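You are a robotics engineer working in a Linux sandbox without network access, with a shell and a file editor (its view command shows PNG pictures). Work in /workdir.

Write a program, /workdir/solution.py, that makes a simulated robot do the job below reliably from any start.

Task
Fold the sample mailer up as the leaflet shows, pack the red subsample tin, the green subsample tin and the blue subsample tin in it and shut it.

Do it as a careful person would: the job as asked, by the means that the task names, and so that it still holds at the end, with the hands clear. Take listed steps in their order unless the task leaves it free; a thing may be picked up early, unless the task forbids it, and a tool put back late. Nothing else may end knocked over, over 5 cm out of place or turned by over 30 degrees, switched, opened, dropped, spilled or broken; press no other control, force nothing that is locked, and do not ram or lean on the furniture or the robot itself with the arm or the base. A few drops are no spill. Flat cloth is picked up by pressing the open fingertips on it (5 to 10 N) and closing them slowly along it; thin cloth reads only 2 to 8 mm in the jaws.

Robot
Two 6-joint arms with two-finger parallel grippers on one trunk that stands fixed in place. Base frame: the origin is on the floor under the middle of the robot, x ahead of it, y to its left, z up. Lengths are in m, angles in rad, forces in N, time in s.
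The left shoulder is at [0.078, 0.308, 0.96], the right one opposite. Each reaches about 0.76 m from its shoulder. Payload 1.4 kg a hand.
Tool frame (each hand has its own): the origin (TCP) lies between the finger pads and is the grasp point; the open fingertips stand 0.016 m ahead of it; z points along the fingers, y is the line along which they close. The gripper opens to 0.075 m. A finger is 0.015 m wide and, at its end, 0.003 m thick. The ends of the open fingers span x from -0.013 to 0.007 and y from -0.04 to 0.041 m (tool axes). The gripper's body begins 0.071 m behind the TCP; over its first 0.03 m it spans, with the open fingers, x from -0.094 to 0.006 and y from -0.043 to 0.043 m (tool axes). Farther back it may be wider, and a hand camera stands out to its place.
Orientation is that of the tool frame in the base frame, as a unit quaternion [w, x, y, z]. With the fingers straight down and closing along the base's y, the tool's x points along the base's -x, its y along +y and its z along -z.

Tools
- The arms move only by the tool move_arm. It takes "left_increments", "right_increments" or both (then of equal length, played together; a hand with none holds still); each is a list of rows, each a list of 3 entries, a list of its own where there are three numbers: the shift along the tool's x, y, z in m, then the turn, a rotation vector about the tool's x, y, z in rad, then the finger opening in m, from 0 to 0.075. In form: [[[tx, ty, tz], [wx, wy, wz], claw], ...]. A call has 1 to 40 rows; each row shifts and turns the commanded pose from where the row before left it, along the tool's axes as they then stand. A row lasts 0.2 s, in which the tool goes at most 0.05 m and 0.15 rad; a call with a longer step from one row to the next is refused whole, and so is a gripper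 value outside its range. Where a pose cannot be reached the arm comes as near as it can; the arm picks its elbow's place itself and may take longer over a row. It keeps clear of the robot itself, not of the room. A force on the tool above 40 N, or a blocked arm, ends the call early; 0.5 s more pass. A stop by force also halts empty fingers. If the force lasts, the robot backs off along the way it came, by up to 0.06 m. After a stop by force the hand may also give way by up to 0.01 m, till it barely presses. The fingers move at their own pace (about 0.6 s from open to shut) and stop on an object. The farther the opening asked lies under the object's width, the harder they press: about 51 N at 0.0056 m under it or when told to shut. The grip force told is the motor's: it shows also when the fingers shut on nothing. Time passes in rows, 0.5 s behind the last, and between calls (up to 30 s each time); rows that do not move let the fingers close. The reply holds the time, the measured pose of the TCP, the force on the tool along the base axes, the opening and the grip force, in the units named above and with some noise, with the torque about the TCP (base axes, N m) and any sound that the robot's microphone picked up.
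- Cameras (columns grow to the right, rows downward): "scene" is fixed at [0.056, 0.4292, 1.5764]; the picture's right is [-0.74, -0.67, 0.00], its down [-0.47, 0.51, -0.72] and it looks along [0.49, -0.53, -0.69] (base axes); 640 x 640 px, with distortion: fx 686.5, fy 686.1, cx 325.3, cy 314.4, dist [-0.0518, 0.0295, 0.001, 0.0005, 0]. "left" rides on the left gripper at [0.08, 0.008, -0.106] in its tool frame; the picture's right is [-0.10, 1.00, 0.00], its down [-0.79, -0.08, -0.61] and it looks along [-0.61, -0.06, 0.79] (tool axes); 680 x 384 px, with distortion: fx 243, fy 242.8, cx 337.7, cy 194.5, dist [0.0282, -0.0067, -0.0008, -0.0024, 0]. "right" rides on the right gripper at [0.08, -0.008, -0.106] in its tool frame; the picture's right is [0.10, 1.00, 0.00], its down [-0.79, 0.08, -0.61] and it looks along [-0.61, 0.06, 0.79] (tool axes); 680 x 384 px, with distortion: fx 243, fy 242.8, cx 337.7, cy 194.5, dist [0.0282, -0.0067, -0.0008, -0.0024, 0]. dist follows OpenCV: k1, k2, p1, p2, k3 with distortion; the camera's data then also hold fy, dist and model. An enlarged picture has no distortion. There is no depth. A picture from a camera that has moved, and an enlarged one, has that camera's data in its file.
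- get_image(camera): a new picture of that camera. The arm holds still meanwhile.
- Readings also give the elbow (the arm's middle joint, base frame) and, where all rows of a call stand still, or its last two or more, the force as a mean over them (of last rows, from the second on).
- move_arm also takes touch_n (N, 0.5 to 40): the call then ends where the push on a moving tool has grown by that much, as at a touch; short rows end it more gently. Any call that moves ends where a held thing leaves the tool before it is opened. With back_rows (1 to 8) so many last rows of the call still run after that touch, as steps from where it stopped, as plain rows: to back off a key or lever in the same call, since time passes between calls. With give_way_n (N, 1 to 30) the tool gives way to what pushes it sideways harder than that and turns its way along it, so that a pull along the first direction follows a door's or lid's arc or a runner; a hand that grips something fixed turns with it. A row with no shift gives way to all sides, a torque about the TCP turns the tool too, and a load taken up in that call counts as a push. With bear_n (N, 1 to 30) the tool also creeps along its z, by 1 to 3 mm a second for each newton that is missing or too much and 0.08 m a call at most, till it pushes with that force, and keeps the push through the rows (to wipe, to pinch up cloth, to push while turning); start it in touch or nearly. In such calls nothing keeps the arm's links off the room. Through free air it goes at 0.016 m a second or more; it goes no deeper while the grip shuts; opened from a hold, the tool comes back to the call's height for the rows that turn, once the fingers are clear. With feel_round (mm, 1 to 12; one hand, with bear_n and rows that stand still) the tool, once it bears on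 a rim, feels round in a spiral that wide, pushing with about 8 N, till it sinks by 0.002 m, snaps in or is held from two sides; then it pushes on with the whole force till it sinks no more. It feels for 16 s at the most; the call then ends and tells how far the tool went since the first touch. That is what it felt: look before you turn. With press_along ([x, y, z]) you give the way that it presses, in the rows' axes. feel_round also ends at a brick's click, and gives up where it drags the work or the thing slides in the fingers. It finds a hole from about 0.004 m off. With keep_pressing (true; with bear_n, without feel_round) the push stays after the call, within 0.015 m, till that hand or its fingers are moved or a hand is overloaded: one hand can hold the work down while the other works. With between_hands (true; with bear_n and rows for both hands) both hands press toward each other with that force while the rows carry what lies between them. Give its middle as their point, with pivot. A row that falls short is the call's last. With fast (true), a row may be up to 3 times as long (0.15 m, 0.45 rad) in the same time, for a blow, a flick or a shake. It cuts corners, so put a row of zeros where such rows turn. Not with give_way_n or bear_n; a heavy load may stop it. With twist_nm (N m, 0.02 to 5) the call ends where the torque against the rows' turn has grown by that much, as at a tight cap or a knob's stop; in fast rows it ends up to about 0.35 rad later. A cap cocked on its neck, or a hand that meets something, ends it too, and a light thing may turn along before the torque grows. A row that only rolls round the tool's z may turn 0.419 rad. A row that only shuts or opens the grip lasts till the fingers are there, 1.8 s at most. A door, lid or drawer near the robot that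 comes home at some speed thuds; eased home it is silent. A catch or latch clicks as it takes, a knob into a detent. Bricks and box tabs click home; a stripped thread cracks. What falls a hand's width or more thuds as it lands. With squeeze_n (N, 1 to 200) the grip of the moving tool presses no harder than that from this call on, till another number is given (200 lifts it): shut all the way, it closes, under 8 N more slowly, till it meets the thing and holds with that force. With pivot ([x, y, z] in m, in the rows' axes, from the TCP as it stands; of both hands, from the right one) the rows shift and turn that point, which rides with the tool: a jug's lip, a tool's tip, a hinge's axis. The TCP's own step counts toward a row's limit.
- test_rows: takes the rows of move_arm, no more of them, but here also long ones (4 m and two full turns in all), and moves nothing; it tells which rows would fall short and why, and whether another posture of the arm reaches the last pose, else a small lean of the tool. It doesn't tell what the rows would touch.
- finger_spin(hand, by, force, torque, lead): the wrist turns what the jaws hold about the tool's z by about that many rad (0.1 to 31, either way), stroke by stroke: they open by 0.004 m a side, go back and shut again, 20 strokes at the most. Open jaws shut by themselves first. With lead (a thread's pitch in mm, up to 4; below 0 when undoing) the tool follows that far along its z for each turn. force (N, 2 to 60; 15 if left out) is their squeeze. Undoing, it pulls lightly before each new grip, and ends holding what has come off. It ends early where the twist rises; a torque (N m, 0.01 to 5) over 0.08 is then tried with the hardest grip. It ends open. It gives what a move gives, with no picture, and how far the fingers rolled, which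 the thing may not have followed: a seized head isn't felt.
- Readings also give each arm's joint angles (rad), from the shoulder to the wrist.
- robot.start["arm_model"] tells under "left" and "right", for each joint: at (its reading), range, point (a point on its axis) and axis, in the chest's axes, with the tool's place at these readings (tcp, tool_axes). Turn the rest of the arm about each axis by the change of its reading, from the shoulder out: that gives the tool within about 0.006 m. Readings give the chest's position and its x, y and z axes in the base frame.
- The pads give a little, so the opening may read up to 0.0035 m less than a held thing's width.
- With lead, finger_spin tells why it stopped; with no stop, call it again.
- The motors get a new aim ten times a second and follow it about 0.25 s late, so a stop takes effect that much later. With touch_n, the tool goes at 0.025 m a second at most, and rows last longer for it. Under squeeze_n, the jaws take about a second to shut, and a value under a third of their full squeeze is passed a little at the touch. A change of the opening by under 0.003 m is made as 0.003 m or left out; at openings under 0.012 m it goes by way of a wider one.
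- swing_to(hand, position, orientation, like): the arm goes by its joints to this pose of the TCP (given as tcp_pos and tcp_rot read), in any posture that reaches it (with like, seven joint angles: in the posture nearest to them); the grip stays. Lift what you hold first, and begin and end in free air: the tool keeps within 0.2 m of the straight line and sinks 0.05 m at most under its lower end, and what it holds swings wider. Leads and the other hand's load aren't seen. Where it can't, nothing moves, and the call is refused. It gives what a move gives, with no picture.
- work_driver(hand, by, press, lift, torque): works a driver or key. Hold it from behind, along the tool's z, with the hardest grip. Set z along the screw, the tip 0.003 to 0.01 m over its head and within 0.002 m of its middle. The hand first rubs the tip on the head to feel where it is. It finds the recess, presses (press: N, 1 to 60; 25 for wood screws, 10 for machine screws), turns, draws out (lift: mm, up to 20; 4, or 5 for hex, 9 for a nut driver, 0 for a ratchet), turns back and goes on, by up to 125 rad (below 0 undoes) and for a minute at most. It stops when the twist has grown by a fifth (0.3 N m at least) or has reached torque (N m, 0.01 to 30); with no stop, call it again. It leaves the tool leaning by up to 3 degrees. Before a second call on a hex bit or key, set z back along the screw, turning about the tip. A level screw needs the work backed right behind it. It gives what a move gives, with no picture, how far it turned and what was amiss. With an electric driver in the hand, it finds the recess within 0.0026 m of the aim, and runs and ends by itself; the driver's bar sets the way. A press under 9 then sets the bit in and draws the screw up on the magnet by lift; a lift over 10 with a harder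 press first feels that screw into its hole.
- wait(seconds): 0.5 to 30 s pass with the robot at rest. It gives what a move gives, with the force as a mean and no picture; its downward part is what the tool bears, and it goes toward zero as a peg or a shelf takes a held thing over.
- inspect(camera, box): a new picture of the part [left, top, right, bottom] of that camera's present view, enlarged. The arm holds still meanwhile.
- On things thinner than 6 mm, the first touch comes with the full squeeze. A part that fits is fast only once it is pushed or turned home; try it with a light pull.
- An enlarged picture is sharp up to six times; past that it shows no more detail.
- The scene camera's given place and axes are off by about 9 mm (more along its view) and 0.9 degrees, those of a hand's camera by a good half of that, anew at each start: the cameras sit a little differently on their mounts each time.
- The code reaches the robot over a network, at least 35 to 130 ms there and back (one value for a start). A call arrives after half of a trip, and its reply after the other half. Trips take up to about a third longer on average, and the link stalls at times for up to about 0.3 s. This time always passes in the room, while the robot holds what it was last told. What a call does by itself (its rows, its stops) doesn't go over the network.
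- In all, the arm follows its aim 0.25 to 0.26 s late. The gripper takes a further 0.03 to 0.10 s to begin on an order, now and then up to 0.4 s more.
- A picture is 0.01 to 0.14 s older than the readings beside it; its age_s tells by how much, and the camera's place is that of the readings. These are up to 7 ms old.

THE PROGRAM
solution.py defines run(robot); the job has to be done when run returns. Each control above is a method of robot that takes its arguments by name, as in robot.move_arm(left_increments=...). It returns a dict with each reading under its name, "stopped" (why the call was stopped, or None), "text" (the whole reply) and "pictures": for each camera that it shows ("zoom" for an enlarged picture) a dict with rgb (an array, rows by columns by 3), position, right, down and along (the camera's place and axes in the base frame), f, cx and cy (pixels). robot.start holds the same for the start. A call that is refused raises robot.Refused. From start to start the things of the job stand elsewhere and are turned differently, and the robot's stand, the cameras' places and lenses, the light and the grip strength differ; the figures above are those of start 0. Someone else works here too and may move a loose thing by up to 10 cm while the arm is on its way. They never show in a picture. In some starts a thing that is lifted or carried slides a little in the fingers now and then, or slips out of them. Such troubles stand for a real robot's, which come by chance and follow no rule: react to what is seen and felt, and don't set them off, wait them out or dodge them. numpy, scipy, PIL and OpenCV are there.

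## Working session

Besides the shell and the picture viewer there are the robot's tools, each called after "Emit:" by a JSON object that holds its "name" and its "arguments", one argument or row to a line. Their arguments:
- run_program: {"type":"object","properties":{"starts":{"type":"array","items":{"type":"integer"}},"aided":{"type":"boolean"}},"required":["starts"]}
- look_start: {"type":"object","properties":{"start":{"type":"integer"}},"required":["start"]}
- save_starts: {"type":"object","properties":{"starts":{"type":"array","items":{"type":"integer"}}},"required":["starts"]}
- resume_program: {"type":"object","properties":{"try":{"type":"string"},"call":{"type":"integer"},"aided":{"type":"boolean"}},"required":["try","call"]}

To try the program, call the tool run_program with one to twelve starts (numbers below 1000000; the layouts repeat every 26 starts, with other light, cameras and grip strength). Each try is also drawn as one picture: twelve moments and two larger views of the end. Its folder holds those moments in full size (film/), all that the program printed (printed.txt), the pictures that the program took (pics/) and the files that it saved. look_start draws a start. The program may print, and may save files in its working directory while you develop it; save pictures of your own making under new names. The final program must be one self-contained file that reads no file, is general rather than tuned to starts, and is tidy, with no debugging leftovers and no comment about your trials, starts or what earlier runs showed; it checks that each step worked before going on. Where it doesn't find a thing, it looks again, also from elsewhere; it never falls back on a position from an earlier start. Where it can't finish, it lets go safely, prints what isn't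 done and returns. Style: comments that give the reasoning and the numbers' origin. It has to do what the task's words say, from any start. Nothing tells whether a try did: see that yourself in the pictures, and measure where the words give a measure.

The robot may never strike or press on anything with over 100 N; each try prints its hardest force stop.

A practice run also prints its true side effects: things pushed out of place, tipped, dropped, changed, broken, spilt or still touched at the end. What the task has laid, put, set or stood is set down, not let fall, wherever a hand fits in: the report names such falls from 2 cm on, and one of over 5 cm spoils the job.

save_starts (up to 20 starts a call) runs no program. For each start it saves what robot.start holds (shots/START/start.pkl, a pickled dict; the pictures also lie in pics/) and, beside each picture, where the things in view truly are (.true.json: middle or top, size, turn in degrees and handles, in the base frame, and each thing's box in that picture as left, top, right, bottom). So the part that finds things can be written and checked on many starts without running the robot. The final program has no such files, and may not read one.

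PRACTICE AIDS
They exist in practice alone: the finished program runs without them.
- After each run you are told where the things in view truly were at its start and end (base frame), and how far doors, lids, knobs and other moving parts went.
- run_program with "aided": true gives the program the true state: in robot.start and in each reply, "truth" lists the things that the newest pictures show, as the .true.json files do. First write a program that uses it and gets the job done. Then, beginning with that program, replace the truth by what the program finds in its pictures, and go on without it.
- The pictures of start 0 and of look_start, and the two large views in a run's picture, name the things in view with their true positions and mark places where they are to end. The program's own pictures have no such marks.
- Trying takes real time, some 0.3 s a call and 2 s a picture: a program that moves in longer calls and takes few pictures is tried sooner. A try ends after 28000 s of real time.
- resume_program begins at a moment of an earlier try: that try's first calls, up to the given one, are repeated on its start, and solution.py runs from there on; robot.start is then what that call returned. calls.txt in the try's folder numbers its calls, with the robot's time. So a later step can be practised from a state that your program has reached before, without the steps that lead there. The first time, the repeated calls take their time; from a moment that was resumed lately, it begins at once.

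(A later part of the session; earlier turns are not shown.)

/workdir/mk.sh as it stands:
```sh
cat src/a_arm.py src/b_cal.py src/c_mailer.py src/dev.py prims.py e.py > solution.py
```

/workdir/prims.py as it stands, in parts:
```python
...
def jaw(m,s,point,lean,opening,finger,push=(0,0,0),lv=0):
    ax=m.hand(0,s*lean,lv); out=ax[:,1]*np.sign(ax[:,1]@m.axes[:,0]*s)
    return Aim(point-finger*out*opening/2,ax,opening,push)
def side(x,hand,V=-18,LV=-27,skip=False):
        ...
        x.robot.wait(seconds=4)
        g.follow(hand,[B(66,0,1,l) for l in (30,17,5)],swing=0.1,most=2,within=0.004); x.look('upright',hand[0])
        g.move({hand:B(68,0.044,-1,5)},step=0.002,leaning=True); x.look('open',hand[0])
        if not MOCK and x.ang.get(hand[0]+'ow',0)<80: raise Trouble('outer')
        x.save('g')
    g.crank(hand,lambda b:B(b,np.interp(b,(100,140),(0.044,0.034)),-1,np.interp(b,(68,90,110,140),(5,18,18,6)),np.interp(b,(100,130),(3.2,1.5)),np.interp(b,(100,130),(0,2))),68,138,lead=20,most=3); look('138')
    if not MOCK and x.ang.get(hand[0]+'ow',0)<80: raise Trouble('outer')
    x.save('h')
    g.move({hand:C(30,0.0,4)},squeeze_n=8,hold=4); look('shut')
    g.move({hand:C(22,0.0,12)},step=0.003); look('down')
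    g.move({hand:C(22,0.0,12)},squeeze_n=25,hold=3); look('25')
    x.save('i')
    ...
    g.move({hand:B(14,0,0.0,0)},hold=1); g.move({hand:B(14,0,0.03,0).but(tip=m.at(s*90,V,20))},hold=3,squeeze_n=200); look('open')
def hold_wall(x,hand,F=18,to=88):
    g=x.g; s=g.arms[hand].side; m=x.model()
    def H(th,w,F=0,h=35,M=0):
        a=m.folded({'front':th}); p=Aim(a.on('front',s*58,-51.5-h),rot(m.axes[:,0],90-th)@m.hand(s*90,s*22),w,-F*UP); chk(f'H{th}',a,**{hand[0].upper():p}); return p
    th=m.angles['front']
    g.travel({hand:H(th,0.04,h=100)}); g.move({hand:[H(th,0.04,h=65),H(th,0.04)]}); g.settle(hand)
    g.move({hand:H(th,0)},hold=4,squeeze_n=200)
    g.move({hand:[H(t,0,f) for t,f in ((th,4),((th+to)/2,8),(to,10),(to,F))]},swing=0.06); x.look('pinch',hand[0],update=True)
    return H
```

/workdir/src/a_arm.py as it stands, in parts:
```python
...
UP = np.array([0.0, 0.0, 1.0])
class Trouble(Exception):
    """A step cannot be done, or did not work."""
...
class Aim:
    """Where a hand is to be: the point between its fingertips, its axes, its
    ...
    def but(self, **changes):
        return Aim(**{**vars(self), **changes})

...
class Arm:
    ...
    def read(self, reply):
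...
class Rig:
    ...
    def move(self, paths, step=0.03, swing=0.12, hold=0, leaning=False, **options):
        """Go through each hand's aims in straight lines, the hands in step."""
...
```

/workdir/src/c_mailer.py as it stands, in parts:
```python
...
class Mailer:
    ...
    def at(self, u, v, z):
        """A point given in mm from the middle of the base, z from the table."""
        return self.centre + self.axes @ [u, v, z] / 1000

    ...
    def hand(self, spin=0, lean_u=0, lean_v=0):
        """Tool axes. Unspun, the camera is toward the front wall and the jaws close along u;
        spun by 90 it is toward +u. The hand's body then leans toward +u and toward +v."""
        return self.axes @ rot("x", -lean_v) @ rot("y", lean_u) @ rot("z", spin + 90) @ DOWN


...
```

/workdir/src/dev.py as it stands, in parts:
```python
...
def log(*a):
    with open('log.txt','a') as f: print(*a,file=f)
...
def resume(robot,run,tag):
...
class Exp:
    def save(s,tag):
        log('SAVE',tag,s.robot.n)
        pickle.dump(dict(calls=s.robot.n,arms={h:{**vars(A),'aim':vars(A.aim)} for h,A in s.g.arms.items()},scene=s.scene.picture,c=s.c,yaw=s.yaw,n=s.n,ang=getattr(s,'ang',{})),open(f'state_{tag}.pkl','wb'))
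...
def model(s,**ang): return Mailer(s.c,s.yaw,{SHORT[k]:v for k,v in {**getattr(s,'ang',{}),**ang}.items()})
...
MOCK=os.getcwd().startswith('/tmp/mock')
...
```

```bash
cd /workdir && cat src/c_mailer.py src/dev.py k.py mock.py last.sh
```

```text
# ---------------------------------------------------------------- the mailer

def mirrored(half):
    return half + [(-u, v) for u, v in reversed(half)]


EAR = [(90, 54.5), (132.5, 54.5), (136.7, 58.5), (136.7, 91.5), (112.5, 105.7), (90, 107.3)]

# The blank as measured flat (mm): u runs along the front wall, v toward the lid.
# Each panel: its parent, the way it extends from its crease, the crease's place that way, its outline.
PANELS = {
    "base": (None, (0, 0), 0, mirrored([(93.2, -51.5), (93.2, 51.5)])),
    "front": ("base", (0, -1), 51.5, mirrored([(90, -109.3), (90, -51.5)])),
    "back": ("base", (0, 1), 51.5, mirrored([(90, 51.5), (90, 109.4)])),
    "lid": ("back", (0, 1), 109.4, mirrored([(81.7, 109.4), (81.7, 209.2)])),
    "tuck": ("lid", (0, 1), 209.2, mirrored([(76.7, 209.2), (76.7, 238), (73.8, 249), (65.7, 257), (55, 260)])),
}
for _hand, _side in (("right", 1), ("left", -1)):
    for _name, _parent, _crease, _outline in (
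            ("front ear", "front", 90, [(u, -v) for u, v in reversed(EAR)]),
            ("back ear", "back", 90, EAR),
            ("outer", "base", 93.2, [(93.2, -51.5), (101, -52.7), (151.3, -52.7), (151.3, 52.7), (101, 52.7), (93.2, 51.5)]),
            ("top", f"{_hand} outer", 151.3, [(151.3, -48.5), (158, -48.3), (158, 48.3), (151.3, 48.5)]),
            ("inner", f"{_hand} top", 158, [(158, -48.3), (213.7, -46), (213.7, 46), (158, 48.3)]),
            ("wing", "lid", 81.7, [(81.7, 111.5), (92, 114), (106.4, 123.6), (115.4, 132.1), (130.2, 154.2),
                                   (130.2, 185.7), (81.7, 202)])):
        PANELS[f"{_hand} {_name}"] = (_parent, (_side, 0), _crease, [(_side * u, v) for u, v in _outline[::_side]])


def within(outline, points, margin=0.0):
    """Which points (mm) lie in a convex, anticlockwise outline, at least margin from its edge."""
    corners = np.array(outline, float)
    along = unit(np.roll(corners, -1, 0) - corners)
    offset = points[..., None, :2] - corners
    return (along[:, 0] * offset[..., 1] - along[:, 1] * offset[..., 0]).min(-1) > margin


class Mailer:
    """The mailer's pose on the table and the angle of each crease (degrees, 0 is flat)."""

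    def __init__(self, centre, yaw, angles=()):
        self.centre, self.yaw = np.array(centre, float), yaw
        self.angles = {**dict.fromkeys(PANELS, 0.0), **dict(angles)}
        self.axes = rot("z", yaw)
        self.frames = {}

    def folded(self, angles):
        return Mailer(self.centre, self.yaw, {**self.angles, **angles})

    def at(self, u, v, z):
        """A point given in mm from the middle of the base, z from the table."""
        return self.centre + self.axes @ [u, v, z] / 1000

    def frame(self, name):
        """Axes and origin that take a panel's flat coordinates to where it now is."""
        if name not in self.frames:
            parent, way, crease, _ = PANELS[name]
            if parent is None:
                self.frames[name] = self.axes, self.centre + UP * CARD / 2
            else:
                axes, origin = self.frame(parent)
                way = np.array([*way, 0.0])
                fold = rot(np.cross(way, UP), self.angles[name])
                self.frames[name] = axes @ fold, origin + axes @ (way - fold @ way) * crease / 1000
        return self.frames[name]

    def on(self, name, u, v, z=0.0):
        """A point of a panel; z (mm) counts from the card's middle toward the box's inside."""
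        axes, origin = self.frame(name)
        return origin + axes @ [u, v, z] / 1000

    def flat(self, name, points):
        """Points in a panel's flat coordinates (mm)."""
        axes, origin = self.frame(name)
        return (points - origin) @ axes * 1000

    def hand(self, spin=0, lean_u=0, lean_v=0):
        """Tool axes. Unspun, the camera is toward the front wall and the jaws close along u;
        spun by 90 it is toward +u. The hand's body then leans toward +u and toward +v."""
        return self.axes @ rot("x", -lean_v) @ rot("y", lean_u) @ rot("z", spin + 90) @ DOWN


def finger_edges(opening=0.0, length=50):
    """Points on the outer edges of both fingers, from the point between the tips, in tool axes (m)."""
    back = np.arange(0, length + 1, 1.0)
    thick = np.interp(back, (0, 20, 40, 55), (2.5, 7, 12.5, 22)) + opening * 500
    wide = np.interp(back, (0, 40, 60), (-6, -40, -94))
    return np.concatenate([np.c_[x + 0 * back, side * thick, -back] for x in (6, wide) for side in (1, -1)]) / 1000


def touching(mailer, name, u, v, axes, force=0.0, drag=(0, 0), also=()):
    """The aim at which shut fingers, their tip behind (u, v), just bear on a panel's outer face."""
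    frame = mailer.frame(name)[0]
    tip = mailer.on(name, u, v)
    points = mailer.flat(name, tip + finger_edges() @ axes.T)
    over = np.any([within(PANELS[panel][3], points) for panel in (name, *also)], 0)
    return Aim(tip - frame[:, 2] * (points[over, 2].max() / 1000 + CARD / 2), axes, 0.0, frame @ [*drag, force])


import pickle, json, os
ANCHOR = True
def log(*a):
    with open('log.txt','a') as f: print(*a,file=f)
def things(rep): return rep['truth'] if isinstance(rep['truth'], list) else rep['truth']['things']
def truth_mailer(rep):
    T={t['name']:t for t in things(rep)}
    if 'sample mailer' not in T: return None
    t=T['sample mailer']; c=np.array(t['centre']); yaw=t['yaw']
    ys=[]
    for n,x in T.items():
        if n.endswith(('outer wall','front wall','back wall')):
            a=x['axis']; ys.append(math.degrees(math.atan2(a[1],a[0])))
    if ys: yaw=yaw+np.clip(np.mean([(y-yaw+45)%90-45 for y in ys]),-.5,.5)
    c[2]=TABLE; c+=rot('z',yaw)[:,1]*0.0515*(math.cos(math.radians(t.get('tilt') or 0))-1)
    return c,yaw
LAST={}
def angles(rep):
    o = []
    for t in things(rep):
        if t['name'] == 'sample mailer': o.insert(0, f"M{np.round(np.array(t['centre'])*1000).astype(int).tolist()} {t['yaw']:.0f} t{t.get('tilt')}")
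        elif 'now' in t and abs(t['now']-LAST.get(t['name'],0)) > 1.5: LAST[t['name']]=t['now']; o.append(''.join(w[0] for w in t['name'].split()[2:]) + f"={t['now']:.0f}")
    return ' '.join(o[:1]+sorted(o[1:]))
class Counter:
    def __init__(s,robot,n=0): s._r=robot; s.n=n; s.start=robot.start; s.Refused=robot.Refused
    def __getattr__(s,name):
        f=getattr(s._r,name)
        def call(**kw):
            s.n+=1; s.last=f(**kw); return s.last
        return call
def resume(robot,run,tag):
    import glob
    d=pickle.load(open(glob.glob(f'/workdir/runs/{run}*/state_{tag}.pkl')[0],'rb'))
    s=Exp.__new__(Exp); s.robot=Counter(robot,d['calls']); s.g=Rig.__new__(Rig); s.g.robot=s.robot; s.g.arms={}
    for h,v in d['arms'].items():
        A=s.g.arms[h]=Arm.__new__(Arm); A.extra=np.zeros(6); vars(A).update(v); A.aim=Aim(**v['aim'])
    s.scene=View(d['scene']); s.frame(d['c'],d['yaw']); s.n=d['n']; s.ang=d['ang']
    if type(robot).__name__=='Mock': robot.adopt(s.g.arms,s.n)
    return s
class Exp:
    def save(s,tag):
        log('SAVE',tag,s.robot.n)
        pickle.dump(dict(calls=s.robot.n,arms={h:{**vars(A),'aim':vars(A.aim)} for h,A in s.g.arms.items()},scene=s.scene.picture,c=s.c,yaw=s.yaw,n=s.n,ang=getattr(s,'ang',{})),open(f'state_{tag}.pkl','wb'))
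    def __init__(s, robot, n=None):
        robot=Counter(robot); s.robot=robot; s.g=Rig(robot); s.scene=View(robot.start['pictures']['scene']); s.frame(*truth_mailer(robot.start))
        key={(415,-36):14,(401,-128):2,(466,-72):3,(427,-42):15,(371,-73):4}
        if n is None: n=key.get(tuple(np.round(s.c[:2]*1000).astype(int).tolist()))
        s.n=n; f=f'/workdir/cal/{n}.pkl'; log('start',n,os.path.exists(f))
        if n is not None and os.path.exists(f):
            for h,c in pickle.load(open(f,'rb')).items():
                A=s.g.arms[h]; A.cal=c; A.read(robot.start); A.rest_here(A.width)
    def calibrate(s):
        g=s.g; batch=dict(centre=s.c.copy(),yaw=s.yaw,sights=[])
        g.travel({h:s.home(h) for h in HANDS})
        for h in HANDS:
            A=g.arms[h]
            for aim in calibration_aims(A,s.W(0,40,0),10,[],0.06):
                g.travel({h:aim},hold=1); measure_against_blank(Sight(s.robot,A),batch)
            g.travel({h:s.home(h)})
        calibrate(g.arms,[batch]); log('miss',np.round([x.miss for x in batch['sights']],1))
        for h in HANDS: log(h,np.round(g.arms[h].cal*np.r_[[57.3]*6,[1e3]*3,[57.3]*3,[1e3]*3,[57.3]*3],1).tolist())
        pickle.dump({h:g.arms[h].cal for h in HANDS},open('cal.pkl','wb'))
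    def home(s,h): return Aim([0.32,-0.36*s.g.arms[h].side,0.92],DOWN,0.0)
    def frame(s, c, yaw):
        s.c=np.array(c,float); s.yaw=yaw; s.M=rot('z',yaw); s.RD=rot('z',yaw+90)@DOWN
    def W(s,u,v,z): return s.c + s.M@np.array([u,v,z])/1000
    def T(s,u,v,z,yaw=0,tu=0,tv=0,w=0.0,F=(0,0,0),f=0,wc=None,low=False):
        """tip at u,v,z; yaw about vertical; then lean: body towards +u by tu, towards +v by tv"""
        R=rot(s.M[:,0],-tv)@rot(s.M[:,1],tu)@rot('z',yaw)@s.RD
        if low: z+=6*abs(R[2,0])+(max(0,-2.5*f*R[2,1]) if f else 2.5*abs(R[2,1]))
        return Aim(s.W(u,v,z)-f*w/2000*R[:,1],R,(w if wc is None else wc)/1000,s.M@np.array(F,float))
    def move(s,L=None,R=None,**kw): return s.g.move({h:p for h,p in (('left',L),('right',R)) if p is not None},**kw)
    def travel(s,L=None,R=None,**kw): return s.g.travel({h:p for h,p in (('left',L),('right',R)) if p is not None},**kw)
    def show(s, tag='', hands='lr'):
        f = lambda a, n=1: ' '.join(f'{x:.{n}f}' for x in a)
        o=tag
        for h in HANDS:
            if h[0] not in hands: continue
            a = s.g.arms[h]
            o+=f" | {h[0]} e[{f((a.tip-a.aim.tip)@s.M*1000,0)}] w{a.width*1000:.1f} g{a.grip:.0f} F[{f(a.force@s.M,0)}] P[{f(a.effort(a.load)@s.M,1)}]"
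        return o
    def zoom(s,P,size):
        pic=s.scene.picture; uv=s.scene.project(P)[0]; r=min(size/2*pic['f']/((P-s.scene.place)@s.scene.axes[:,2]),319)
        u=min(max(uv[0],r),639-r); v=min(max(uv[1],r),639-r)
        return s.robot.inspect(camera='scene',box=[int(u-r),int(v-r),int(u-r)+int(2*r),int(v-r)+int(2*r)])
    def look(s,tag,hands='lr',P=(0,0,40),size=0.36,update=False):
        r=s.zoom(s.W(*P),size); log(s.show(tag,hands),'|',angles(r))
        s.ang={**getattr(s,'ang',{}),**({} if MOCK else {''.join(w[0] for w in t['name'].split()[2:]):t['now'] for t in things(r) if 'now' in t})}
        T={t['name']:t for t in things(r)}
        if not MOCK and 'sample mailer back wall' not in T and truth_mailer(r):
            c,yaw=truth_mailer(r)
            for k in ('sample mailer lid','sample mailer left lid wing','sample mailer right lid wing'):
                if k in T and abs(T[k]['now'])<3 and abs(s.ang.get('l',0))<3:
                    p=(np.array(T[k]['centre'])-c)@rot('z',yaw)*1000; s.ang['bw']=math.degrees(math.atan2(p[2]-1.4,p[1]-51.5)); log(f"   bw~{s.ang['bw']:.0f}"); break
        if update and not MOCK and truth_mailer(r): s.frame(*truth_mailer(r))
        return r
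    def near(s,tag,hand='right',f=1,size=70,quiet=False):
        """hand camera zoom on finger f"""
        A=s.g.arms[hand]; p=np.array([0,f*A.width/2,0.0])-CAMERA_AT-A.cal[6:9]-[0,-0.008*A.side,0]
        right=unit(np.array([0.1*A.side,1,0])); along=unit(np.array([-0.61,0.06*A.side,0.79])); down=np.cross(along,right)
        u=338+243*(p@right)/(p@along); v=194+243*(p@down)/(p@along)
        r=s.robot.inspect(camera=hand,box=[int(u-size*0.885),int(v-size/2),int(u+size*0.885),int(v+size/2)])
        if not quiet: log(s.show(tag,hand[0]),'|',angles(r))
        return r
SHORT={'fw':'front','bw':'back','l':'lid','tf':'tuck'}
for _h in HANDS: SHORT.update({_h[0]+k:_h+' '+v for k,v in dict(fe='front ear',be='back ear',ow='outer',wt='top',iw='inner',lw='wing').items()})
def hand_cloud(aim):
    w=aim.opening*500; P={}
    def box(x0,x1,y0,y1,b0,b1,d=5):
        g=np.array(np.meshgrid(*[np.linspace(a,b,max(2,int(abs(b-a)/d)+1)) for a,b in ((x0,x1),(y0,y1),(b0,b1))])).reshape(3,-1).T
        return g[np.isin(g[:,0],(x0,x1))|np.isin(g[:,1],(y0,y1))|np.isin(g[:,2],(b0,b1))]
    def fin(bs): return np.concatenate([box(np.interp(b,(0,40,60),(-6,-40,-94)),6,s*w,s*(w+np.interp(b,(0,20,40,55),(2.5,7,12.5,22))),b,b,4) for b in bs for s in (1,-1)])
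    P['tip']=fin(range(0,28,3)); P['fing']=fin(range(30,56,3))
    P['body']=np.r_[box(-94,6,-43,43,60,100),box(-94,6,-w-27,w+27,55,70)]
    t=np.linspace(0,6.28,30); P['wrist']=np.concatenate([np.c_[-44+33*np.cos(t),33*np.sin(t),b+0*t] for b in range(100,135,6)]+[np.c_[-44+60*np.cos(t),60*np.sin(t),b+0*t] for b in range(135,250,8)])
    P['cam']=np.r_[box(-10,80,-12,12,132,140),box(72,104,-20,20,118,150)]
    return {k:aim.tip+(p*[1,1,-1])@aim.axes.T/1000 for k,p in P.items()}
def clearance(m,L=None,R=None,lim=6):
    from scipy.spatial import cKDTree
    o=[]; C={h:hand_cloud(a) for h,a in (('L',L),('R',R)) if a is not None}
    for h,c in C.items():
        for part,p in c.items():
            z=(p[:,2].min()-TABLE)*1000
            if z<lim and part!='tip': o.append(f'{h}.{part}/table {z:.0f}')
            for name in PANELS:
                f=m.flat(name,p); cs=np.array(PANELS[name][3],float); al=unit(np.roll(cs,-1,0)-cs); off=f[:,None,:2]-cs
                d=np.maximum(0,-(al[:,0]*off[...,1]-al[:,1]*off[...,0]).min(1)); dist=np.hypot(d,np.maximum(0,abs(f[:,2])-1.4))
                if dist.min()<(lim if part!='tip' else 1):
                    near=d<1; pen=min(f[near,2].max(),-f[near,2].min()) if near.any() else -1
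                    o.append(f'{h}.{part}/{name} '+(f'{dist.min():.0f}' if pen<0 else f'X{pen:.0f}'))
    if len(C)==2:
        T=cKDTree(np.concatenate(list(C['L'].values())))
        d=min((T.query(p)[0].min()*1000,k) for k,p in C['R'].items())
        if d[0]<25: o.append(f'LR {d[1]} {d[0]:.0f}')
    return ', '.join(o)
def model(s,**ang): return Mailer(s.c,s.yaw,{SHORT[k]:v for k,v in {**getattr(s,'ang',{}),**ang}.items()})
Exp.model=model
MOCK=os.getcwd().startswith('/tmp/mock')
def chk(tag,m,L=None,R=None):
    if MOCK:
        o=[c for c in clearance(m,L,R).split(', ') if c and c not in SEEN and not ('.tip/' in c and 'X' not in c)]; SEEN.update(o)
        if o: print('  ',tag,', '.join(o))
SEEN=set()
import pickle,json,os,numpy as np
src=''.join(open(f'/workdir/src/{n}.py').read() for n in ('a_arm','b_cal','c_mailer','dev')); exec(src)
start=pickle.load(open('/workdir/shots/14/start.pkl','rb')); ARM={h:Arm(start,h) for h in HANDS}
def ok(h,aim,margin=0.08):
    A=ARM[h]; q=A.zero.copy(); a0=Aim(A.tip,A.axes,0)
    try:
        return A.posture(aim,A.solve(*(lambda b:(b.tip-TIP*b.axes[:,2],b.axes))(a0.toward(aim,0.5)),q)[0],margin)
    except OutOfReach: return None
def low(aim): return min(p[:,2].min() for k,p in hand_cloud(aim).items() if k!='tip')*1000-740
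_HC={}
def cloud(aim):
    k=round(aim.opening,3)
    if k not in _HC:
        c=hand_cloud(Aim([0,0,0],np.eye(3),k)); _HC[k]=(np.concatenate([c['tip'],c['fing']]),np.concatenate([c['body'][::2],c['wrist'],c['cam'][::2]]))
    return [aim.tip+p@aim.axes.T for p in _HC[k]]
def pdist(m,name,p):
    f=m.flat(name,p); cs=np.array(PANELS[name][3],float); al=unit(np.roll(cs,-1,0)-cs); off=f[:,None,:2]-cs
    d=np.maximum(0,-(al[:,0]*off[...,1]-al[:,1]*off[...,0]).min(1)); return np.hypot(d,np.maximum(0,abs(f[:,2])-1.4)).min()
def gap(m,aim,ignore=(),skip=()):
    f,b=cloud(aim); al=np.r_[f,b]; o=[((b[:,2].min()-TABLE)*1000,'table')]
    for n in PANELS:
        if n not in skip: o.append((pdist(m,n,b if n in ignore else al),n))
    return min(o)
def apart(a,b):
    from scipy.spatial import cKDTree
    return cKDTree(np.concatenate(cloud(a))).query(np.concatenate(cloud(b)))[0].min()*1000
import sys,pickle,json,os,copy
src=open('solution.py').read(); os.makedirs('/tmp/mock',exist_ok=True); os.chdir('/tmp/mock'); G={}; exec(compile(src,'solution.py','exec'),G)
import numpy as np
from scipy.spatial.transform import Rotation as Rot
G['log']=(lambda *a:print(*a)) if len(sys.argv)>2 else (lambda *a:None)
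class Mock:
    class Refused(Exception): pass
    def __init__(s,n):
        s.start=pickle.load(open(f'/workdir/shots/{n}/start.pkl','rb'))
        s.start['truth']=json.load(open(f'/workdir/shots/{n}/pics/000_scene.true.json'))['things']
        s.K={h:G['Arm'](s.start,h) for h in ('left','right')}; s.q={h:s.K[h].zero.copy() for h in s.K}; s.qc=copy.deepcopy(s.q)
        s.cmd={h:(np.array(s.start[h+'_tcp_pos']),s.K[h].read_pose[1]) for h in s.K}; s.rep=dict(s.start); s.n=0; s.t=0
    def move_arm(s,**kw):
        s.n+=1; s.rep=dict(s.rep)
        for h in s.K:
            rows=kw.get(h+'_increments')
            if not rows: continue
            p,R=s.cmd[h]
            for t,w,g in rows:
                assert np.linalg.norm(t)<=0.05 and np.linalg.norm(w)<=0.15
                p=p+R@t; R=R@Rot.from_rotvec(w).as_matrix()
                s.qc[h]=s.K[h].solve(p,R,s.qc[h])[0]; c=s.qc[h]+G['SAG']; s.q[h]=np.clip(s.q[h],c-G['PLAY'],c+G['PLAY'])
            s.cmd[h]=(p,R); a,A=s.K[h].chain(s.q[h])[:2]
            s.rep[h+'_tcp_pos']=a.tolist(); s.rep[h+'_tcp_rot']=Rot.from_matrix(A).as_quat()[[3,0,1,2]].tolist(); s.rep[h+'_gripper_width']=g
            s.rep[h+'_joint angles']=np.insert(s.q[h],2,0).tolist(); n=len(rows)
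        s.t+=n*0.2+0.6; s.rep['time']=s.t
        return s.rep
    def adopt(s,arms,n):
        s.__init__(n)
        for h,A in arms.items(): s.q[h]=A.q_read.copy(); s.qc[h]=A.q_read.copy(); s.cmd[h]=A.command; s.rep[h+'_tcp_pos']=A.read_pose[0]; s.rep[h+'_tcp_rot']=Rot.from_matrix(A.read_pose[1]).as_quat()[[3,0,1,2]].tolist(); s.rep[h+'_joint angles']=np.insert(A.q_read,2,0).tolist()
    def wait(s,seconds): return s.rep
    def inspect(s,camera,box): r=dict(s.start); r['pictures']={'zoom':s.start['pictures'][camera]}; return r
    def get_image(s,camera): return s.start
for n in sys.argv[1].split(','):
    m=Mock(int(n))
    try: G['run'](m); print(n,'ok',m.n,round(m.t))
    except G['Trouble'] as e:
        import traceback; print(n,'call',m.n,e,[f.lineno-src[:src.index('def run(')].count('\n') for f in traceback.extract_tb(e.__traceback__) if f.name=='run'])
n=$(ls -d runs/* | sort | tail -1 | cut -d_ -f1); for d in ${n}_*; do echo $d; cat $d/log.txt 2>/dev/null | cut -c1-${1:-250}; done
```

```bash
cd /workdir && cat src/b_cal.py; ls runs | tail -8; ls shots; ls runs/069*; cat runs/069*/log.txt | cut -c1-250; cat runs/070*/log.txt | cut -c1-250
```

```text
# ---------------------------------------------------------------- pictures

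class View:
    """A picture with its camera's place and axes (columns: right, down, along)."""

    def __init__(self, picture):
        self.picture = picture
        self.rgb = cv2.GaussianBlur(picture["rgb"].astype(np.float32), (0, 0), 0.7)
        self.place = np.array(picture["position"], float)
        self.axes = Rotation.from_matrix(np.array([picture[k] for k in ("right", "down", "along")]).T).as_matrix()

    def project(self, points, place=None, axes=None):
        """Pixels of points, and whether the picture shows them."""
        pic = self.picture
        local = (points - (self.place if place is None else place)) @ (self.axes if axes is None else axes)
        ahead = local[..., 2] > 0.45 * np.linalg.norm(local, axis=-1)     # the lens model holds to 63 degrees
        x, y = (local[..., i] / np.where(ahead, local[..., 2], 1) for i in (0, 1))
        k1, k2, p1, p2, k3 = pic.get("dist", (0, 0, 0, 0, 0))
        r2 = x * x + y * y
        gain = 1 + r2 * (k1 + r2 * (k2 + r2 * k3))
        x, y = x * gain + 2 * p1 * x * y + p2 * (r2 + 2 * x * x), y * gain + p1 * (r2 + 2 * y * y) + 2 * p2 * x * y
        pixels = np.stack([pic["cx"] + pic["f"] * x, pic["cy"] + pic.get("fy", pic["f"]) * y], -1)
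        inside = ((pixels > 3) & (pixels < np.array(self.rgb.shape[1::-1]) - 4)).all(-1)
        return pixels, ahead & inside

    def sample(self, pixels):
        pixels = pixels.astype(np.float32)
        return cv2.remap(self.rgb, pixels[..., 0], pixels[..., 1], cv2.INTER_LINEAR, borderMode=cv2.BORDER_REPLICATE)


# Straight cut edges of the flat blank's right half (mm), card on their left hand.
FLAT_EDGES = [[(10.7, -109.3), (90, -109.3)],
              [(91, -107.3), (112.5, -105.7), (136.7, -91.5), (136.7, -58.5)],
              [(137, -52.7), (151.8, -52.7)], [(153, -48.5), (213.7, -46), (213.7, -10)],
              [(213.7, 10), (213.7, 46), (153, 48.5)], [(151.8, 52.7), (137, 52.7)],
              [(136.7, 58.5), (136.7, 91.5), (112.5, 105.7), (100, 106.6)],
              [(106.4, 123.6), (115.4, 132.1), (130.2, 154.2), (130.2, 185.7), (83, 201.7)],
              [(76.7, 210), (76.7, 238)], [(55, 260), (0, 260)],
              [(84, -11), (84, 11)], [(88.7, 11), (88.7, -11)]]
CARD = 0.0028       # thickness of the card (m)


def edge_points(lines, spacing=4.0):
    """Points along polylines and their mirror images, with the outward normals (mm)."""
    points, normals = [], []
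    for line in lines:
        for a, b in zip(np.array(line[:-1], float), np.array(line[1:], float)):
            length, along = np.linalg.norm(b - a), unit(b - a)
            count = max(1, int((length - 3) / spacing))
            for share in (np.arange(count) + 0.5) / count:
                points.append(a + along * (1.5 + share * (length - 3)))
                normals.append((along[1], -along[0]))
    return [np.r_[a, np.array(a) * [-1, 1]] for a in (points, normals)]


def locate_camera(view, centre, yaw, guess=None, reaches=(24, 16, 10, 6, 4, 3, 3)):
    """Correct a camera's pose until the flat blank's edges lie on those in its picture.

    Returns the shift and turn, their information matrix and the count of edge points that agree.
    """
    points, normals = edge_points(FLAT_EDGES)
    frame = rot("z", yaw)
    points = np.c_[points / 1000, np.full(len(points), CARD)] @ frame.T + centre
    normals = np.c_[normals, np.zeros(len(normals))] @ frame.T
    x = np.zeros(6) if guess is None else guess.copy()
    prior = np.diag(np.r_[[0.02] * 3, [0.08] * 3] ** -2.0)

    def shown(where, x):
        return view.project(where, view.place + x[:3], turn(x[3:]) @ view.axes)

    for reach in reaches:
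        # Where the cut face shows, the edge is as vague as that face is wide.
        sight = view.place + x[:3] - points
        face = np.clip((sight * normals).sum(1) / sight[:, 2], 0, 9)
        where = points - np.outer(face > 0, UP * CARD / 2)
        pixels, good = shown(where, x)
        tangent = unit(shown(where + 1e-4 * np.cross(UP, normals), x)[0] - pixels + 1e-12)
        across = tangent[:, ::-1] * [1, -1]
        scale = ((shown(where + 1e-3 * normals, x)[0] - pixels) * across).sum(1)
        across *= np.sign(scale)[:, None]
        offsets = np.arange(-reach - 2, reach + 2.01, 0.5)
        colour = view.sample(pixels[:, None] + offsets[:, None] * across[:, None])
        bright, brown = colour.sum(2), colour[..., 0] - colour[..., 2]
        hand = (bright < 150) & (brown < 0.07 * bright + 3)
        hand = cv2.dilate(hand.astype(np.uint8), np.ones((1, 11))) > 0
        fall = (brown[:, :-4] - brown[:, 4:]) * ~hand[:, 2:-2] * (brown > 0.1 * bright)[:, :-4]
        fall = fall * np.exp(-0.5 * (offsets[2:-2] / (1.2 * reach)) ** 2)
        peak, each = fall[:, 1:-1].argmax(1) + 1, np.arange(len(fall))
        a, b, c = (fall[each, peak + i] for i in (-1, 0, 1))
        found = offsets[2:-2][peak] + 0.25 * (a - c) / np.minimum(a - 2 * b + c, -1e-6)
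        good &= (b > 10) & (b >= a) & (b >= c)
        jacobian = np.stack([((shown(where, x + d)[0] - pixels) * across).sum(1) for d in np.eye(6) * 1e-5], 1) / 1e-5
        sigma = np.hypot(0.3, 0.7 * face * np.abs(scale))
        coarse, change = reach / 4 * (reach > 3), np.zeros(6)
        for _ in range(8):
            miss = found - jacobian @ change
            weight = 0.3 * good / (sigma ** 2 + coarse ** 2 / 2) / (1 + (miss / np.hypot(2 * sigma, coarse)) ** 2) ** 2
            information = jacobian.T @ (jacobian * weight[:, None])
            change = np.linalg.solve(information + prior, jacobian.T @ (weight * found) - prior @ x)
        x += change
    return x, information + prior, int((good & (np.abs(found - jacobian @ change) < 2.5 * sigma)).sum())


class Sight:
    """A hand camera's picture with the state of its arm."""

    def __init__(self, robot, arm):
        self.arm, self.view = arm, View(robot.get_image(camera=arm.hand)["pictures"][arm.hand])
        self.q = arm.q_read + arm.bend(arm.q_read) - arm.cal[:6]
        tcp, axes = arm.read_pose
        self.mount = axes.T @ (self.view.place - tcp) - [0, 0, TIP], axes.T @ self.view.axes
        self.update()

    def update(self):
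        """Put the view where the arm's present calibration says it was."""
        cal = self.arm.cal
        self.tip, axes = self.arm.place(self.q + cal[:6])
        self.view.place = self.tip + axes @ (self.mount[0] + cal[6:9])
        self.view.axes = axes @ turn(cal[9:12]) @ self.mount[1]


def calibration_slopes(arm, q, mount):
    """How the camera's pose, taken about the fingertips, changes with the 18 calibration values."""
    tcp, axes, jacobian, _ = arm.chain(q)
    slopes = np.zeros((6, 18))
    slopes[:, :6] = jacobian
    slopes[:3, :6] -= skew(TIP * axes[:, 2]) @ jacobian[3:]
    slopes[:3, 6:9] = slopes[3:, 9:12] = axes
    slopes[:3, 9:12] = skew(axes @ mount) @ axes
    slopes[:3, 12:15] = slopes[3:, 15:] = np.eye(3)
    slopes[:3, 15:] = -skew(tcp + TIP * axes[:, 2] - arm.foot)
    return slopes


POSE_NOISE = np.r_[[0.0005] * 3, [0.0017] * 3]      # what the arm model leaves unexplained (m, rad)


def calibrate(arms, batches):
    """Fit both arms' calibration and the blank's poses to camera poses measured against the blank.

    Each batch is a dict of the blank's centre and yaw while it lay still, and the sights of it.
    """
    size = 36 + 3 * len(batches)
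    prior = np.r_[CAL_SPREAD, CAL_SPREAD, [0.05, 0.05, 0.2] * len(batches)] ** -2.0
    if ANCHOR: prior[36:39] = 1e10
    for _ in range(6):
        normal = np.diag(prior)
        right_side = -prior * np.r_[arms["left"].cal, arms["right"].cal, np.zeros(size - 36)]
        for number, batch in enumerate(batches):
            frame = rot("z", batch["yaw"])
            for sight in batch["sights"]:
                sight.update()
                arm, lever = sight.arm, sight.tip - sight.view.place
                spin = rotvec(frame @ sight.seen[1] @ sight.view.axes.T)
                miss = np.r_[frame @ sight.seen[0] + batch["centre"] - sight.view.place + np.cross(spin, lever), spin]
                slopes = np.zeros((6, size))
                first = 18 * HANDS.index(arm.hand)
                slopes[:, first:first + 18] = calibration_slopes(arm, sight.q + arm.cal[:6], sight.mount[0])
                first = 36 + 3 * number
                slopes[0, first] = slopes[1, first + 1] = slopes[5, first + 2] = -1
                slopes[:3, first + 2] = -np.cross(UP, sight.tip - batch["centre"])
                carry = np.block([[np.eye(3), -skew(lever)], [np.zeros((3, 3)), np.eye(3)]])
                weight = np.linalg.inv(carry @ sight.spread @ carry.T + np.diag(POSE_NOISE ** 2))
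                sight.miss = math.sqrt(miss @ weight @ miss / 6)
                weight /= 1 + (sight.miss / 3) ** 2
                normal += slopes.T @ weight @ slopes
                right_side += slopes.T @ weight @ miss
        change = np.linalg.solve(normal, right_side)
        arms["left"].cal += change[:18]
        arms["right"].cal += change[18:36]
        for batch, (dx, dy, spin) in zip(batches, change[36:].reshape(-1, 3)):
            batch["centre"] = batch["centre"] + [dx, dy, 0]
            batch["yaw"] += math.degrees(spin)
    for arm in arms.values():
        arm.tip, arm.axes = arm.place(arm.q_read + arm.bend(arm.q_read))
        arm.aim = Aim(*arm.place(arm.q + arm.bend(arm.q)), arm.aim.opening)


def measure_against_blank(sight, batch):
    """Add a sight to the batch if the flat blank's outline is found in it."""
    guesses = [np.zeros(6)] + [np.r_[0, 0, 0, 0.06 * axis] for axis in np.r_[np.eye(3), -np.eye(3)]]
    x, information, count = max((locate_camera(sight.view, batch["centre"], batch["yaw"], guess)
                                 for guess in guesses), key=lambda fit: fit[2])
    if count < 70:
        return False
    frame = rot("z", batch["yaw"])
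    sight.seen = frame.T @ (sight.view.place + x[:3] - batch["centre"]), frame.T @ turn(x[3:]) @ sight.view.axes
    sight.spread = np.linalg.inv(information)
    batch["sights"].append(sight)
    return True


CAMERA_AT = np.array([0.08, 0, -0.122])     # the hand camera, from the fingertips, in tool axes (m)
CAMERA_LOOKS = np.array([-0.61, 0, 0.79])


def calibration_aims(arm, target, count, taken, lowest):
    """Poses that look at the target and between them tell most about the arm's calibration."""
    random = np.random.default_rng(len(taken))
    candidates = []
    for _ in range(600):
        axes = (rot("x", arm.side * random.uniform(-10, 45)) @ rot("y", random.uniform(-35, 25))
                @ rot("z", arm.side * random.uniform(-50, 120)) @ DOWN)
        looks = axes @ CAMERA_LOOKS
        if looks[2] > -0.5:
            continue
        camera = target + np.r_[random.uniform(-0.09, 0.09, 2), 0] - looks * random.uniform(0.2, 0.36)
        aim = Aim(camera - axes @ CAMERA_AT, axes, 0.0)
        # Stay ahead of the robot's own shelf, above the tins and on this arm's side.
        if not (TABLE + lowest < aim.tip[2] < TABLE + lowest + 0.1 and camera[2] > TABLE + 0.1
                and camera[0] > 0.25 and aim.tip[0] > 0.25 and arm.side * aim.tip[1] < 0.08):
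            continue
        try:
            q = arm.posture(aim, arm.q, 0.12)
        except OutOfReach:
            continue
        candidates.append((aim, q, calibration_slopes(arm, q, CAMERA_AT) / POSE_NOISE[:, None]))
        if len(candidates) == 60:
            break
    known = np.diag(CAL_SPREAD ** -2.0)
    for q in taken:
        slopes = calibration_slopes(arm, q, CAMERA_AT) / POSE_NOISE[:, None]
        known += slopes.T @ slopes
    chosen = []
    while candidates and len(chosen) < count:
        chosen.append(candidates.pop(int(np.argmax([np.linalg.slogdet(known + s.T @ s)[1] for _, _, s in candidates]))))
        known += chosen[-1][2].T @ chosen[-1][2]
    return [aim for aim, q, _ in sorted(chosen, key=lambda candidate: arm.side * -candidate[1][5])]
063_start15
064_start15
065_start15
066_start15
067_start15
068_start15
069_start15
070_start15
0
1
10
11
12
13
14
15
16
17
18
19
2
20
21
22
23
24
25
3
4
5
6
7
8
9
calls.txt
film
film.png
log.txt
pics
printed.txt
solution.py
state_i.pkl
b | l e[3 2 3] w2.6 g54 F[0 -1 4] P[0.0 -0.0 -18.0] | r e[0 0 0] w23.1 g3 F[-0 -0 1] P[-2.4 -0.2 -11.0] | M[435, -41, 741] -94 t0 bw=84 fw=89 rbe=89 rfe=89 riw=65 rlw=-3 row=89 rwt=93
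0 | r e[1 -4 -3] w22.2 g1 F[4 -4 1] P[0.0 0.0 -2.0] | M[435, -41, 741] -94 t0
    [88.9, 93.5, 65.1]
STOPPED stopped in row 5 (right hand): the held thing left the tool; the commanded pose is now the measured one
8.8 | r e[0 0 0] w9.0 g14 F[0 -0 2] P[0.0 0.0 0.0] | M[437, -39, 742] -94 t0 riw=111 rwt=69
    [90.0, 68.6, 111.4]
w | r e[0 0 0] w9.0 g14 F[0 -0 2] P[0.0 0.0 0.0] | M[437, -39, 742] -94 t0
    [90.0, 68.6, 111.4]
SAVE i 220
SOUND heard: click ['stopped', 'text', 'time', 'chest position', 'chest axes', 'heard', 'stopped in row 6 (right hand)', 'truth', 'pictures']
STOPPED stopped in row 6 (right hand): the held thing left the tool; the commanded pose is now the measured one
down | r e[0 0 0] w9.4 g8 F[1 -1 3] P[0.3 -0.4 -14.1] | M[431, -43, 742] -96 t0 bw=88 riw=95 rwt=85
    [89.6, 85.4, 95.0]
easy | r e[3 -3 -3] w9.4 g7 F[-2 1 3] P[0.0 0.0 0.0] | M[431, -43, 742] -95 t0
    [89.6, 85.4, 95.0]
14 | r e[3 -1 -2] w14.3 g0 F[-0 -1 -3] P[0.0 0.0 0.0] | M[431, -42, 742] -95 t0
    [89.5, 84.5, 94.7]
40 | r e[3 2 -0] w40.3 g0 F[-0 -1 -3] P[0.0 0.0 0.0] | M[431, -42, 742] -95 t0
    [89.5, 84.5, 94.7]
b | l e[1 -2 -1] w2.6 g54 F[1 -1 20] P[0.0 -0.0 -18.0] | r e[-0 3 0] w34.3 g1 F[-2 -1 3] P[1.8 -2.9 -2.9] | M[435, -41, 741] -94 t0 bw=84 fw=88 lbe=-32 rbe=89 rfe=89 riw=69 rlw=-3 row=86 rwt=69
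0 | r e[2 2 -1] w28.5 g1 F[4 -4 2] P[0.0 -0.0 -2.0] | M[435, -41, 741] -94 t0 riw=74 row=88 rwt=76
    [88.4, 75.6, 73.5]
8.8 | r e[0 1 0] w9.0 g12 F[-4 4 -1] P[0.0 0.0 0.0] | M[435, -41, 742] -94 t0 riw=111 row=90 rwt=69
    [90.0, 68.9, 111.1]
STOPPED stopped in row 4 (right hand): the held thing left the tool; the comma
down 10 | r e[-0 0 0] w8.7 g53 F[-1 0 -2] P[-0.1 0.1 -10.1] | M[435, -41, 742] -94 t0 riw=103 rwt=78
    [89.7, 77.5, 102.9]
down 15 | r e[-1 3 10] w8.6 g54 F[5 -7 24] P[0.0 0.0 -15.0] | M[435, -41, 741] -94 t0
    [90.0, 77.8, 102.5]
down 20 | r e[2 1 10] w8.7 g54 F[2 -2 33] P[-0.0 -0.0 -20.0] | M[435, -41, 741] -94 t0
    [90.0, 77.8, 102.5]
STOPPED stopped in row 2 (right hand): the force on the tool passed its limit 
```

View /workdir/start0/pics/000_scene.png

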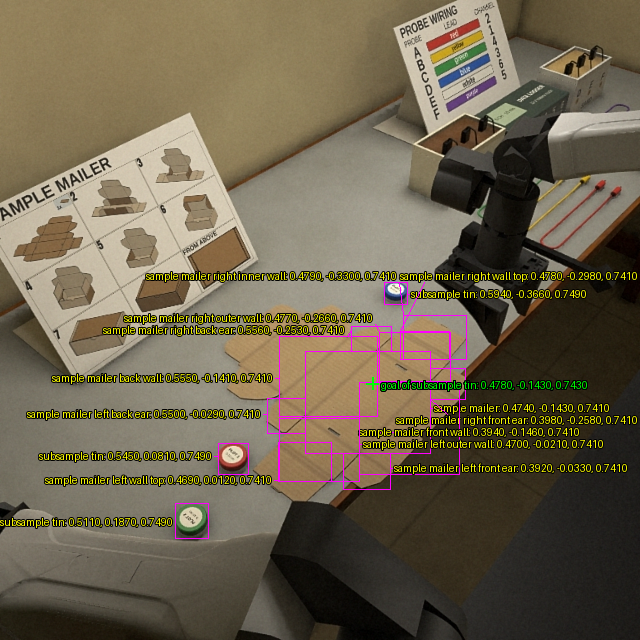

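```bash
cd /workdir && cat rp.py && cat >> prims.py <<'E'
def latch(x,hand,V=-18,LV=-27):
    g=x.g; arm=g.arms[hand]; s=arm.side; x.look('b',hand[0],update=True); m=x.model(); c0=getattr(g,'clicks',0)
    def C(z,opening,F): return jaw(m,s,m.at(s*94.6,V,z),0,max(opening,0.0095),1,-F*UP,LV).but(opening=opening)
    def look(t): x.look(t,hand[0]); log('   ',[x.ang.get(hand[0]+k) for k in ('ow','wt','iw')])
    g.move({hand:C(34,0.030,2)},step=0.002,swing=0.05,squeeze_n=16)
    for F in (16,18,20):
        g.move({hand:C(33,0.0088,0)},hold=4); look('8.8')
        g.move({hand:[C(31,0.0088,F),C(20,0.0088,F)]},step=0.002); look(f'down {F}')
        if getattr(g,'clicks',0)>c0 or MOCK: break
        g.move({hand:Aim(arm.tip,arm.aim.axes,0.0088)}); g.move({hand:arm.aim.but(opening=0.014)},hold=1); g.move({hand:C(34,0.014,0)},step=0.004); look('14')
    else: raise Trouble('click')
    g.move({hand:Aim(arm.tip,arm.aim.axes,0.0088)})
    g.move({hand:arm.aim.but(opening=0.03)},hold=2,squeeze_n=200); g.move({hand:arm.aim.but(tip=arm.aim.tip+0.075*UP)},step=0.02); look('out')
E
python3 - <<'E'
s=open('/workdir/prims.py').read()
a=s.index("    g.move({hand:C(30,0.0,4)},squeeze_n=8"); b=s.index("def hold_wall")
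s=s[:a]+s[b:]
open('/workdir/prims.py','w').write(s)
E
cat > e.py <<'E'
def run(robot):
    x=resume(robot,'066','h'); latch(x,'right'); x.save('j')
E
sh mk.sh && python3 mock.py 15
```

```text
import re
def rep(path,name,new):
    s=open(path).read(); a=s.index('def '+name+'('); m=re.search(r'\n(?=\S)',s[a:]); b=a+m.end() if m else len(s)
    open(path,'w').write(s[:a]+new.strip('\n')+'\n'+s[b:])
def sub(path,old,new):
    s=open(path).read(); assert s.count(old)==1,(s.count(old),old); open(path,'w').write(s.replace(old,new))
15 ok 6 11
```

Emit:
{"name": "resume_program", "arguments": {
  "try": "066_start15",
  "call": 214,
  "aided": true
}}

```text
start 15: the program crashed; ended at 351 s after 27 calls; force stops 0; side effects: mailer front is still touched; mailer right side is still touched; mailer right inner is still touched; picture: runs/071_start15/film.png
truly, at the start (base frame, m): sample mailer middle [0.427, -0.042, 0.741], turned -97.0 degrees; subsample tin middle [0.498, 0.216, 0.749], turned -120.0 degrees; sample mailer inside top [0.431, -0.042, 0.743], turned -97.0 degrees; subsample tin middle [0.609, 0.157, 0.749], turned -179.0 degrees; subsample tin middle [0.563, -0.313, 0.749], turned -100.0 degrees; sample mailer left front ear middle [0.361, 0.079, 0.741], turned to -0.0 degrees (shut 90.0, open 0.0); sample mailer left inner wall middle [0.448, 0.144, 0.741], turned to -0.0 degrees (shut 90.0, open 0.0); sample mailer left wall top middle [0.445, 0.112, 0.741], turned to -0.0 degrees (shut 90.0, open 0.0); sample mailer left outer wall middle [0.441, 0.08, 0.741], turned to -0.0 degrees (shut 90.0, open 0.0); sample mailer right front ear middle [0.336, -0.144, 0.741], turned to -0.0 degrees (shut 90.0, open 0.0); sample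 mailer front wall middle [0.347, -0.032, 0.741], turned to 0.0 degrees (shut 90.0, open 0.0); sample mailer right outer wall middle [0.413, -0.163, 0.741], turned to -0.0 degrees (shut 90.0, open 0.0); sample mailer left back ear middle [0.518, 0.061, 0.741], turned to 0.0 degrees (shut 90.0, open 0.0); sample mailer right wall top middle [0.409, -0.195, 0.741], turned to -0.0 degrees (shut 90.0, open 0.0); sample mailer right inner wall middle [0.406, -0.227, 0.741], turned to -0.0 degrees (shut 90.0, open 0.0); sample mailer right back ear middle [0.493, -0.162, 0.741], turned to 0.0 degrees (shut 90.0, open 0.0)
truly, at the end (base frame, m): sample mailer middle [0.434, -0.041, 0.742], turned -94.0 degrees; subsample tin middle [0.498, 0.216, 0.749], turned -120.0 degrees; sample mailer inside top [0.438, -0.042, 0.743], turned -94.0 degrees; subsample tin middle [0.609, 0.157, 0.749], turned -179.0 degrees; subsample tin middle [0.563, -0.313, 0.749], turned -100.0 degrees; sample mailer right front ear middle [0.397, -0.129, 0.77], turned to 89.4 degrees (shut 90.0, open 0.0); sample mailer right wall top middle [0.427, -0.132, 0.801], turned to 64.7 degrees (shut 90.0, open 0.0); sample mailer right inner wall middle [0.428, -0.123, 0.775], turned to 104.5 degrees (shut 90.0, open 0.0); sample mailer right outer wall middle [0.427, -0.135, 0.771], turned to 89.2 degrees (shut 90.0, open 0.0); sample mailer left front ear middle [0.39, 0.075, 0.769], turned to 0.0 degrees (shut 90.0, open 0.0); sample mailer right back ear middle [0.459, -0.134, 0.771], turned to 89.3 degrees (shut 90.0, open 0.0); sample mailer front wall middle [0.381, -0.037, 0.77], turned to 87.2 degrees (shut 90.0, open 0.0); sample mailer left outer wall middle [0.444, 0.081, 0.742], turned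 to 0.7 degrees (shut 90.0, open 0.0); sample mailer right lid wing middle [0.488, -0.149, 0.849], turned to -3.4 degrees (shut 90.0, open 0.0); sample mailer back wall middle [0.488, -0.045, 0.771], turned to 84.6 degrees (shut 90.0, open 0.0); sample mailer left back ear middle [0.508, 0.062, 0.768], turned to -32.0 degrees (shut 90.0, open 0.0)
truly, parts that move: sample mailer left front ear turns from 90 (shut) to 0 (open) degrees: -0 at the start, -0 to -0 on the way, 0 at the end; sample mailer left inner wall turns from 90 (shut) to 0 (open) degrees: -0 at the start, -0 to -0 on the way, -0 at the end; sample mailer left wall top turns from 90 (shut) to 0 (open) degrees: -0 at the start, -0.7 to -0 on the way, -0.7 at the end; sample mailer left outer wall turns from 90 (shut) to 0 (open) degrees: -0 at the start, -0 to 0.8 on the way, 0.7 at the end; sample mailer right front ear turns from 90 (shut) to 0 (open) degrees: -0 at the start, -0 to 89.6 on the way, 89.4 at the end; sample mailer front wall turns from 90 (shut) to 0 (open) degrees: 0 at the start, 0 to 88.5 on the way, 87.2 at the end; sample mailer right outer wall turns from 90 (shut) to 0 (open) degrees: -0 at the start, -0 to 90 on the way, 89.2 at the end; sample mailer left back ear turns from 90 (shut) to 0 (open) degrees: 0 at the start, -32 to 0 on the way, -32 at the end
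Traceback (most recent call last):
  File "solution.py", line 1015, in run
    x=resume(robot,'066','h'); latch(x,'right'); x.save('j')
                               ~~~~~^^^^^^^^^^^
  File "solution.py", line 1011, in latch
    else: raise Trouble('click')
          ^^^^^^^^^^^^^^^^^^^^^^
<run_path>.Trouble: click
```

```bash
cd /workdir && sh last.sh 200
```

```text
runs/071_start15
b | r e[-0 3 0] w34.3 g1 F[-2 -1 3] P[1.8 -2.9 -2.9] | M[435, -41, 741] -94 t0 bw=84 fw=88 lbe=-32 rbe=89 rfe=89 riw=69 rlw=-3 row=86 rwt=69
8.8 | r e[-1 1 -1] w14.4 g9 F[-4 5 1] P[0.0 0.0 0.0] | M[435, -41, 741] -94 t0 riw=93 row=90 rwt=77
    [89.6, 76.6, 92.9]
STOPPED stopped in row 13 (right hand): the held thing left the tool; the comm
down 16 | r e[0 0 0] w8.5 g54 F[-1 1 -3] P[0.4 -0.5 -16.1] | M[434, -41, 742] -95 t0 riw=110 rwt=70
    [89.9, 70.1, 110.1]
14 | r e[1 -2 -3] w14.3 g2 F[1 1 -6] P[0.0 0.0 0.0] | M[434, -41, 742] -94 t0 riw=107 rwt=64
    [89.4, 63.9, 107.1]
8.8 | r e[1 -3 -2] w9.1 g8 F[-5 5 -4] P[0.0 0.0 0.0] | M[434, -41, 742] -94 t0 riw=112 rwt=68
    [90.0, 67.8, 112.1]
down 18 | r e[-0 -3 -6] w9.4 g9 F[1 1 19] P[0.0 -0.0 -18.0] | M[434, -41, 741] -94 t0 riw=101 rwt=79
    [89.8, 79.0, 101.3]
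14 | r e[1 -1 1] w14.2 g0 F[2 -0 -4] P[0.0 0.0 0.0] | M[434, -41, 742] -94 t0 rwt=77
    [89.6, 77.2, 101.9]
8.8 | r e[1 -0 2] w12.1 g3 F[-3 3 -1] P[0.0 0.0 0.0] | M[434, -41, 742] -94 t0
    [89.6, 76.7, 102.4]
down 20 | r e[1 -5 -8] w8.5 g54 F[1 2 21] P[-0.0 0.0 -20.0] | M[434, -41, 741] -94 t0 fw=87 riw=106 rwt=74
    [89.8, 74.4, 105.8]
14 | r e[3 -5 -4] w12.0 g2 F[-1 -1 -6] P[0.0 0.0 0.0] | M[434, -41, 742] -94 t0 rwt=65
    [89.1, 64.8, 104.5]
```

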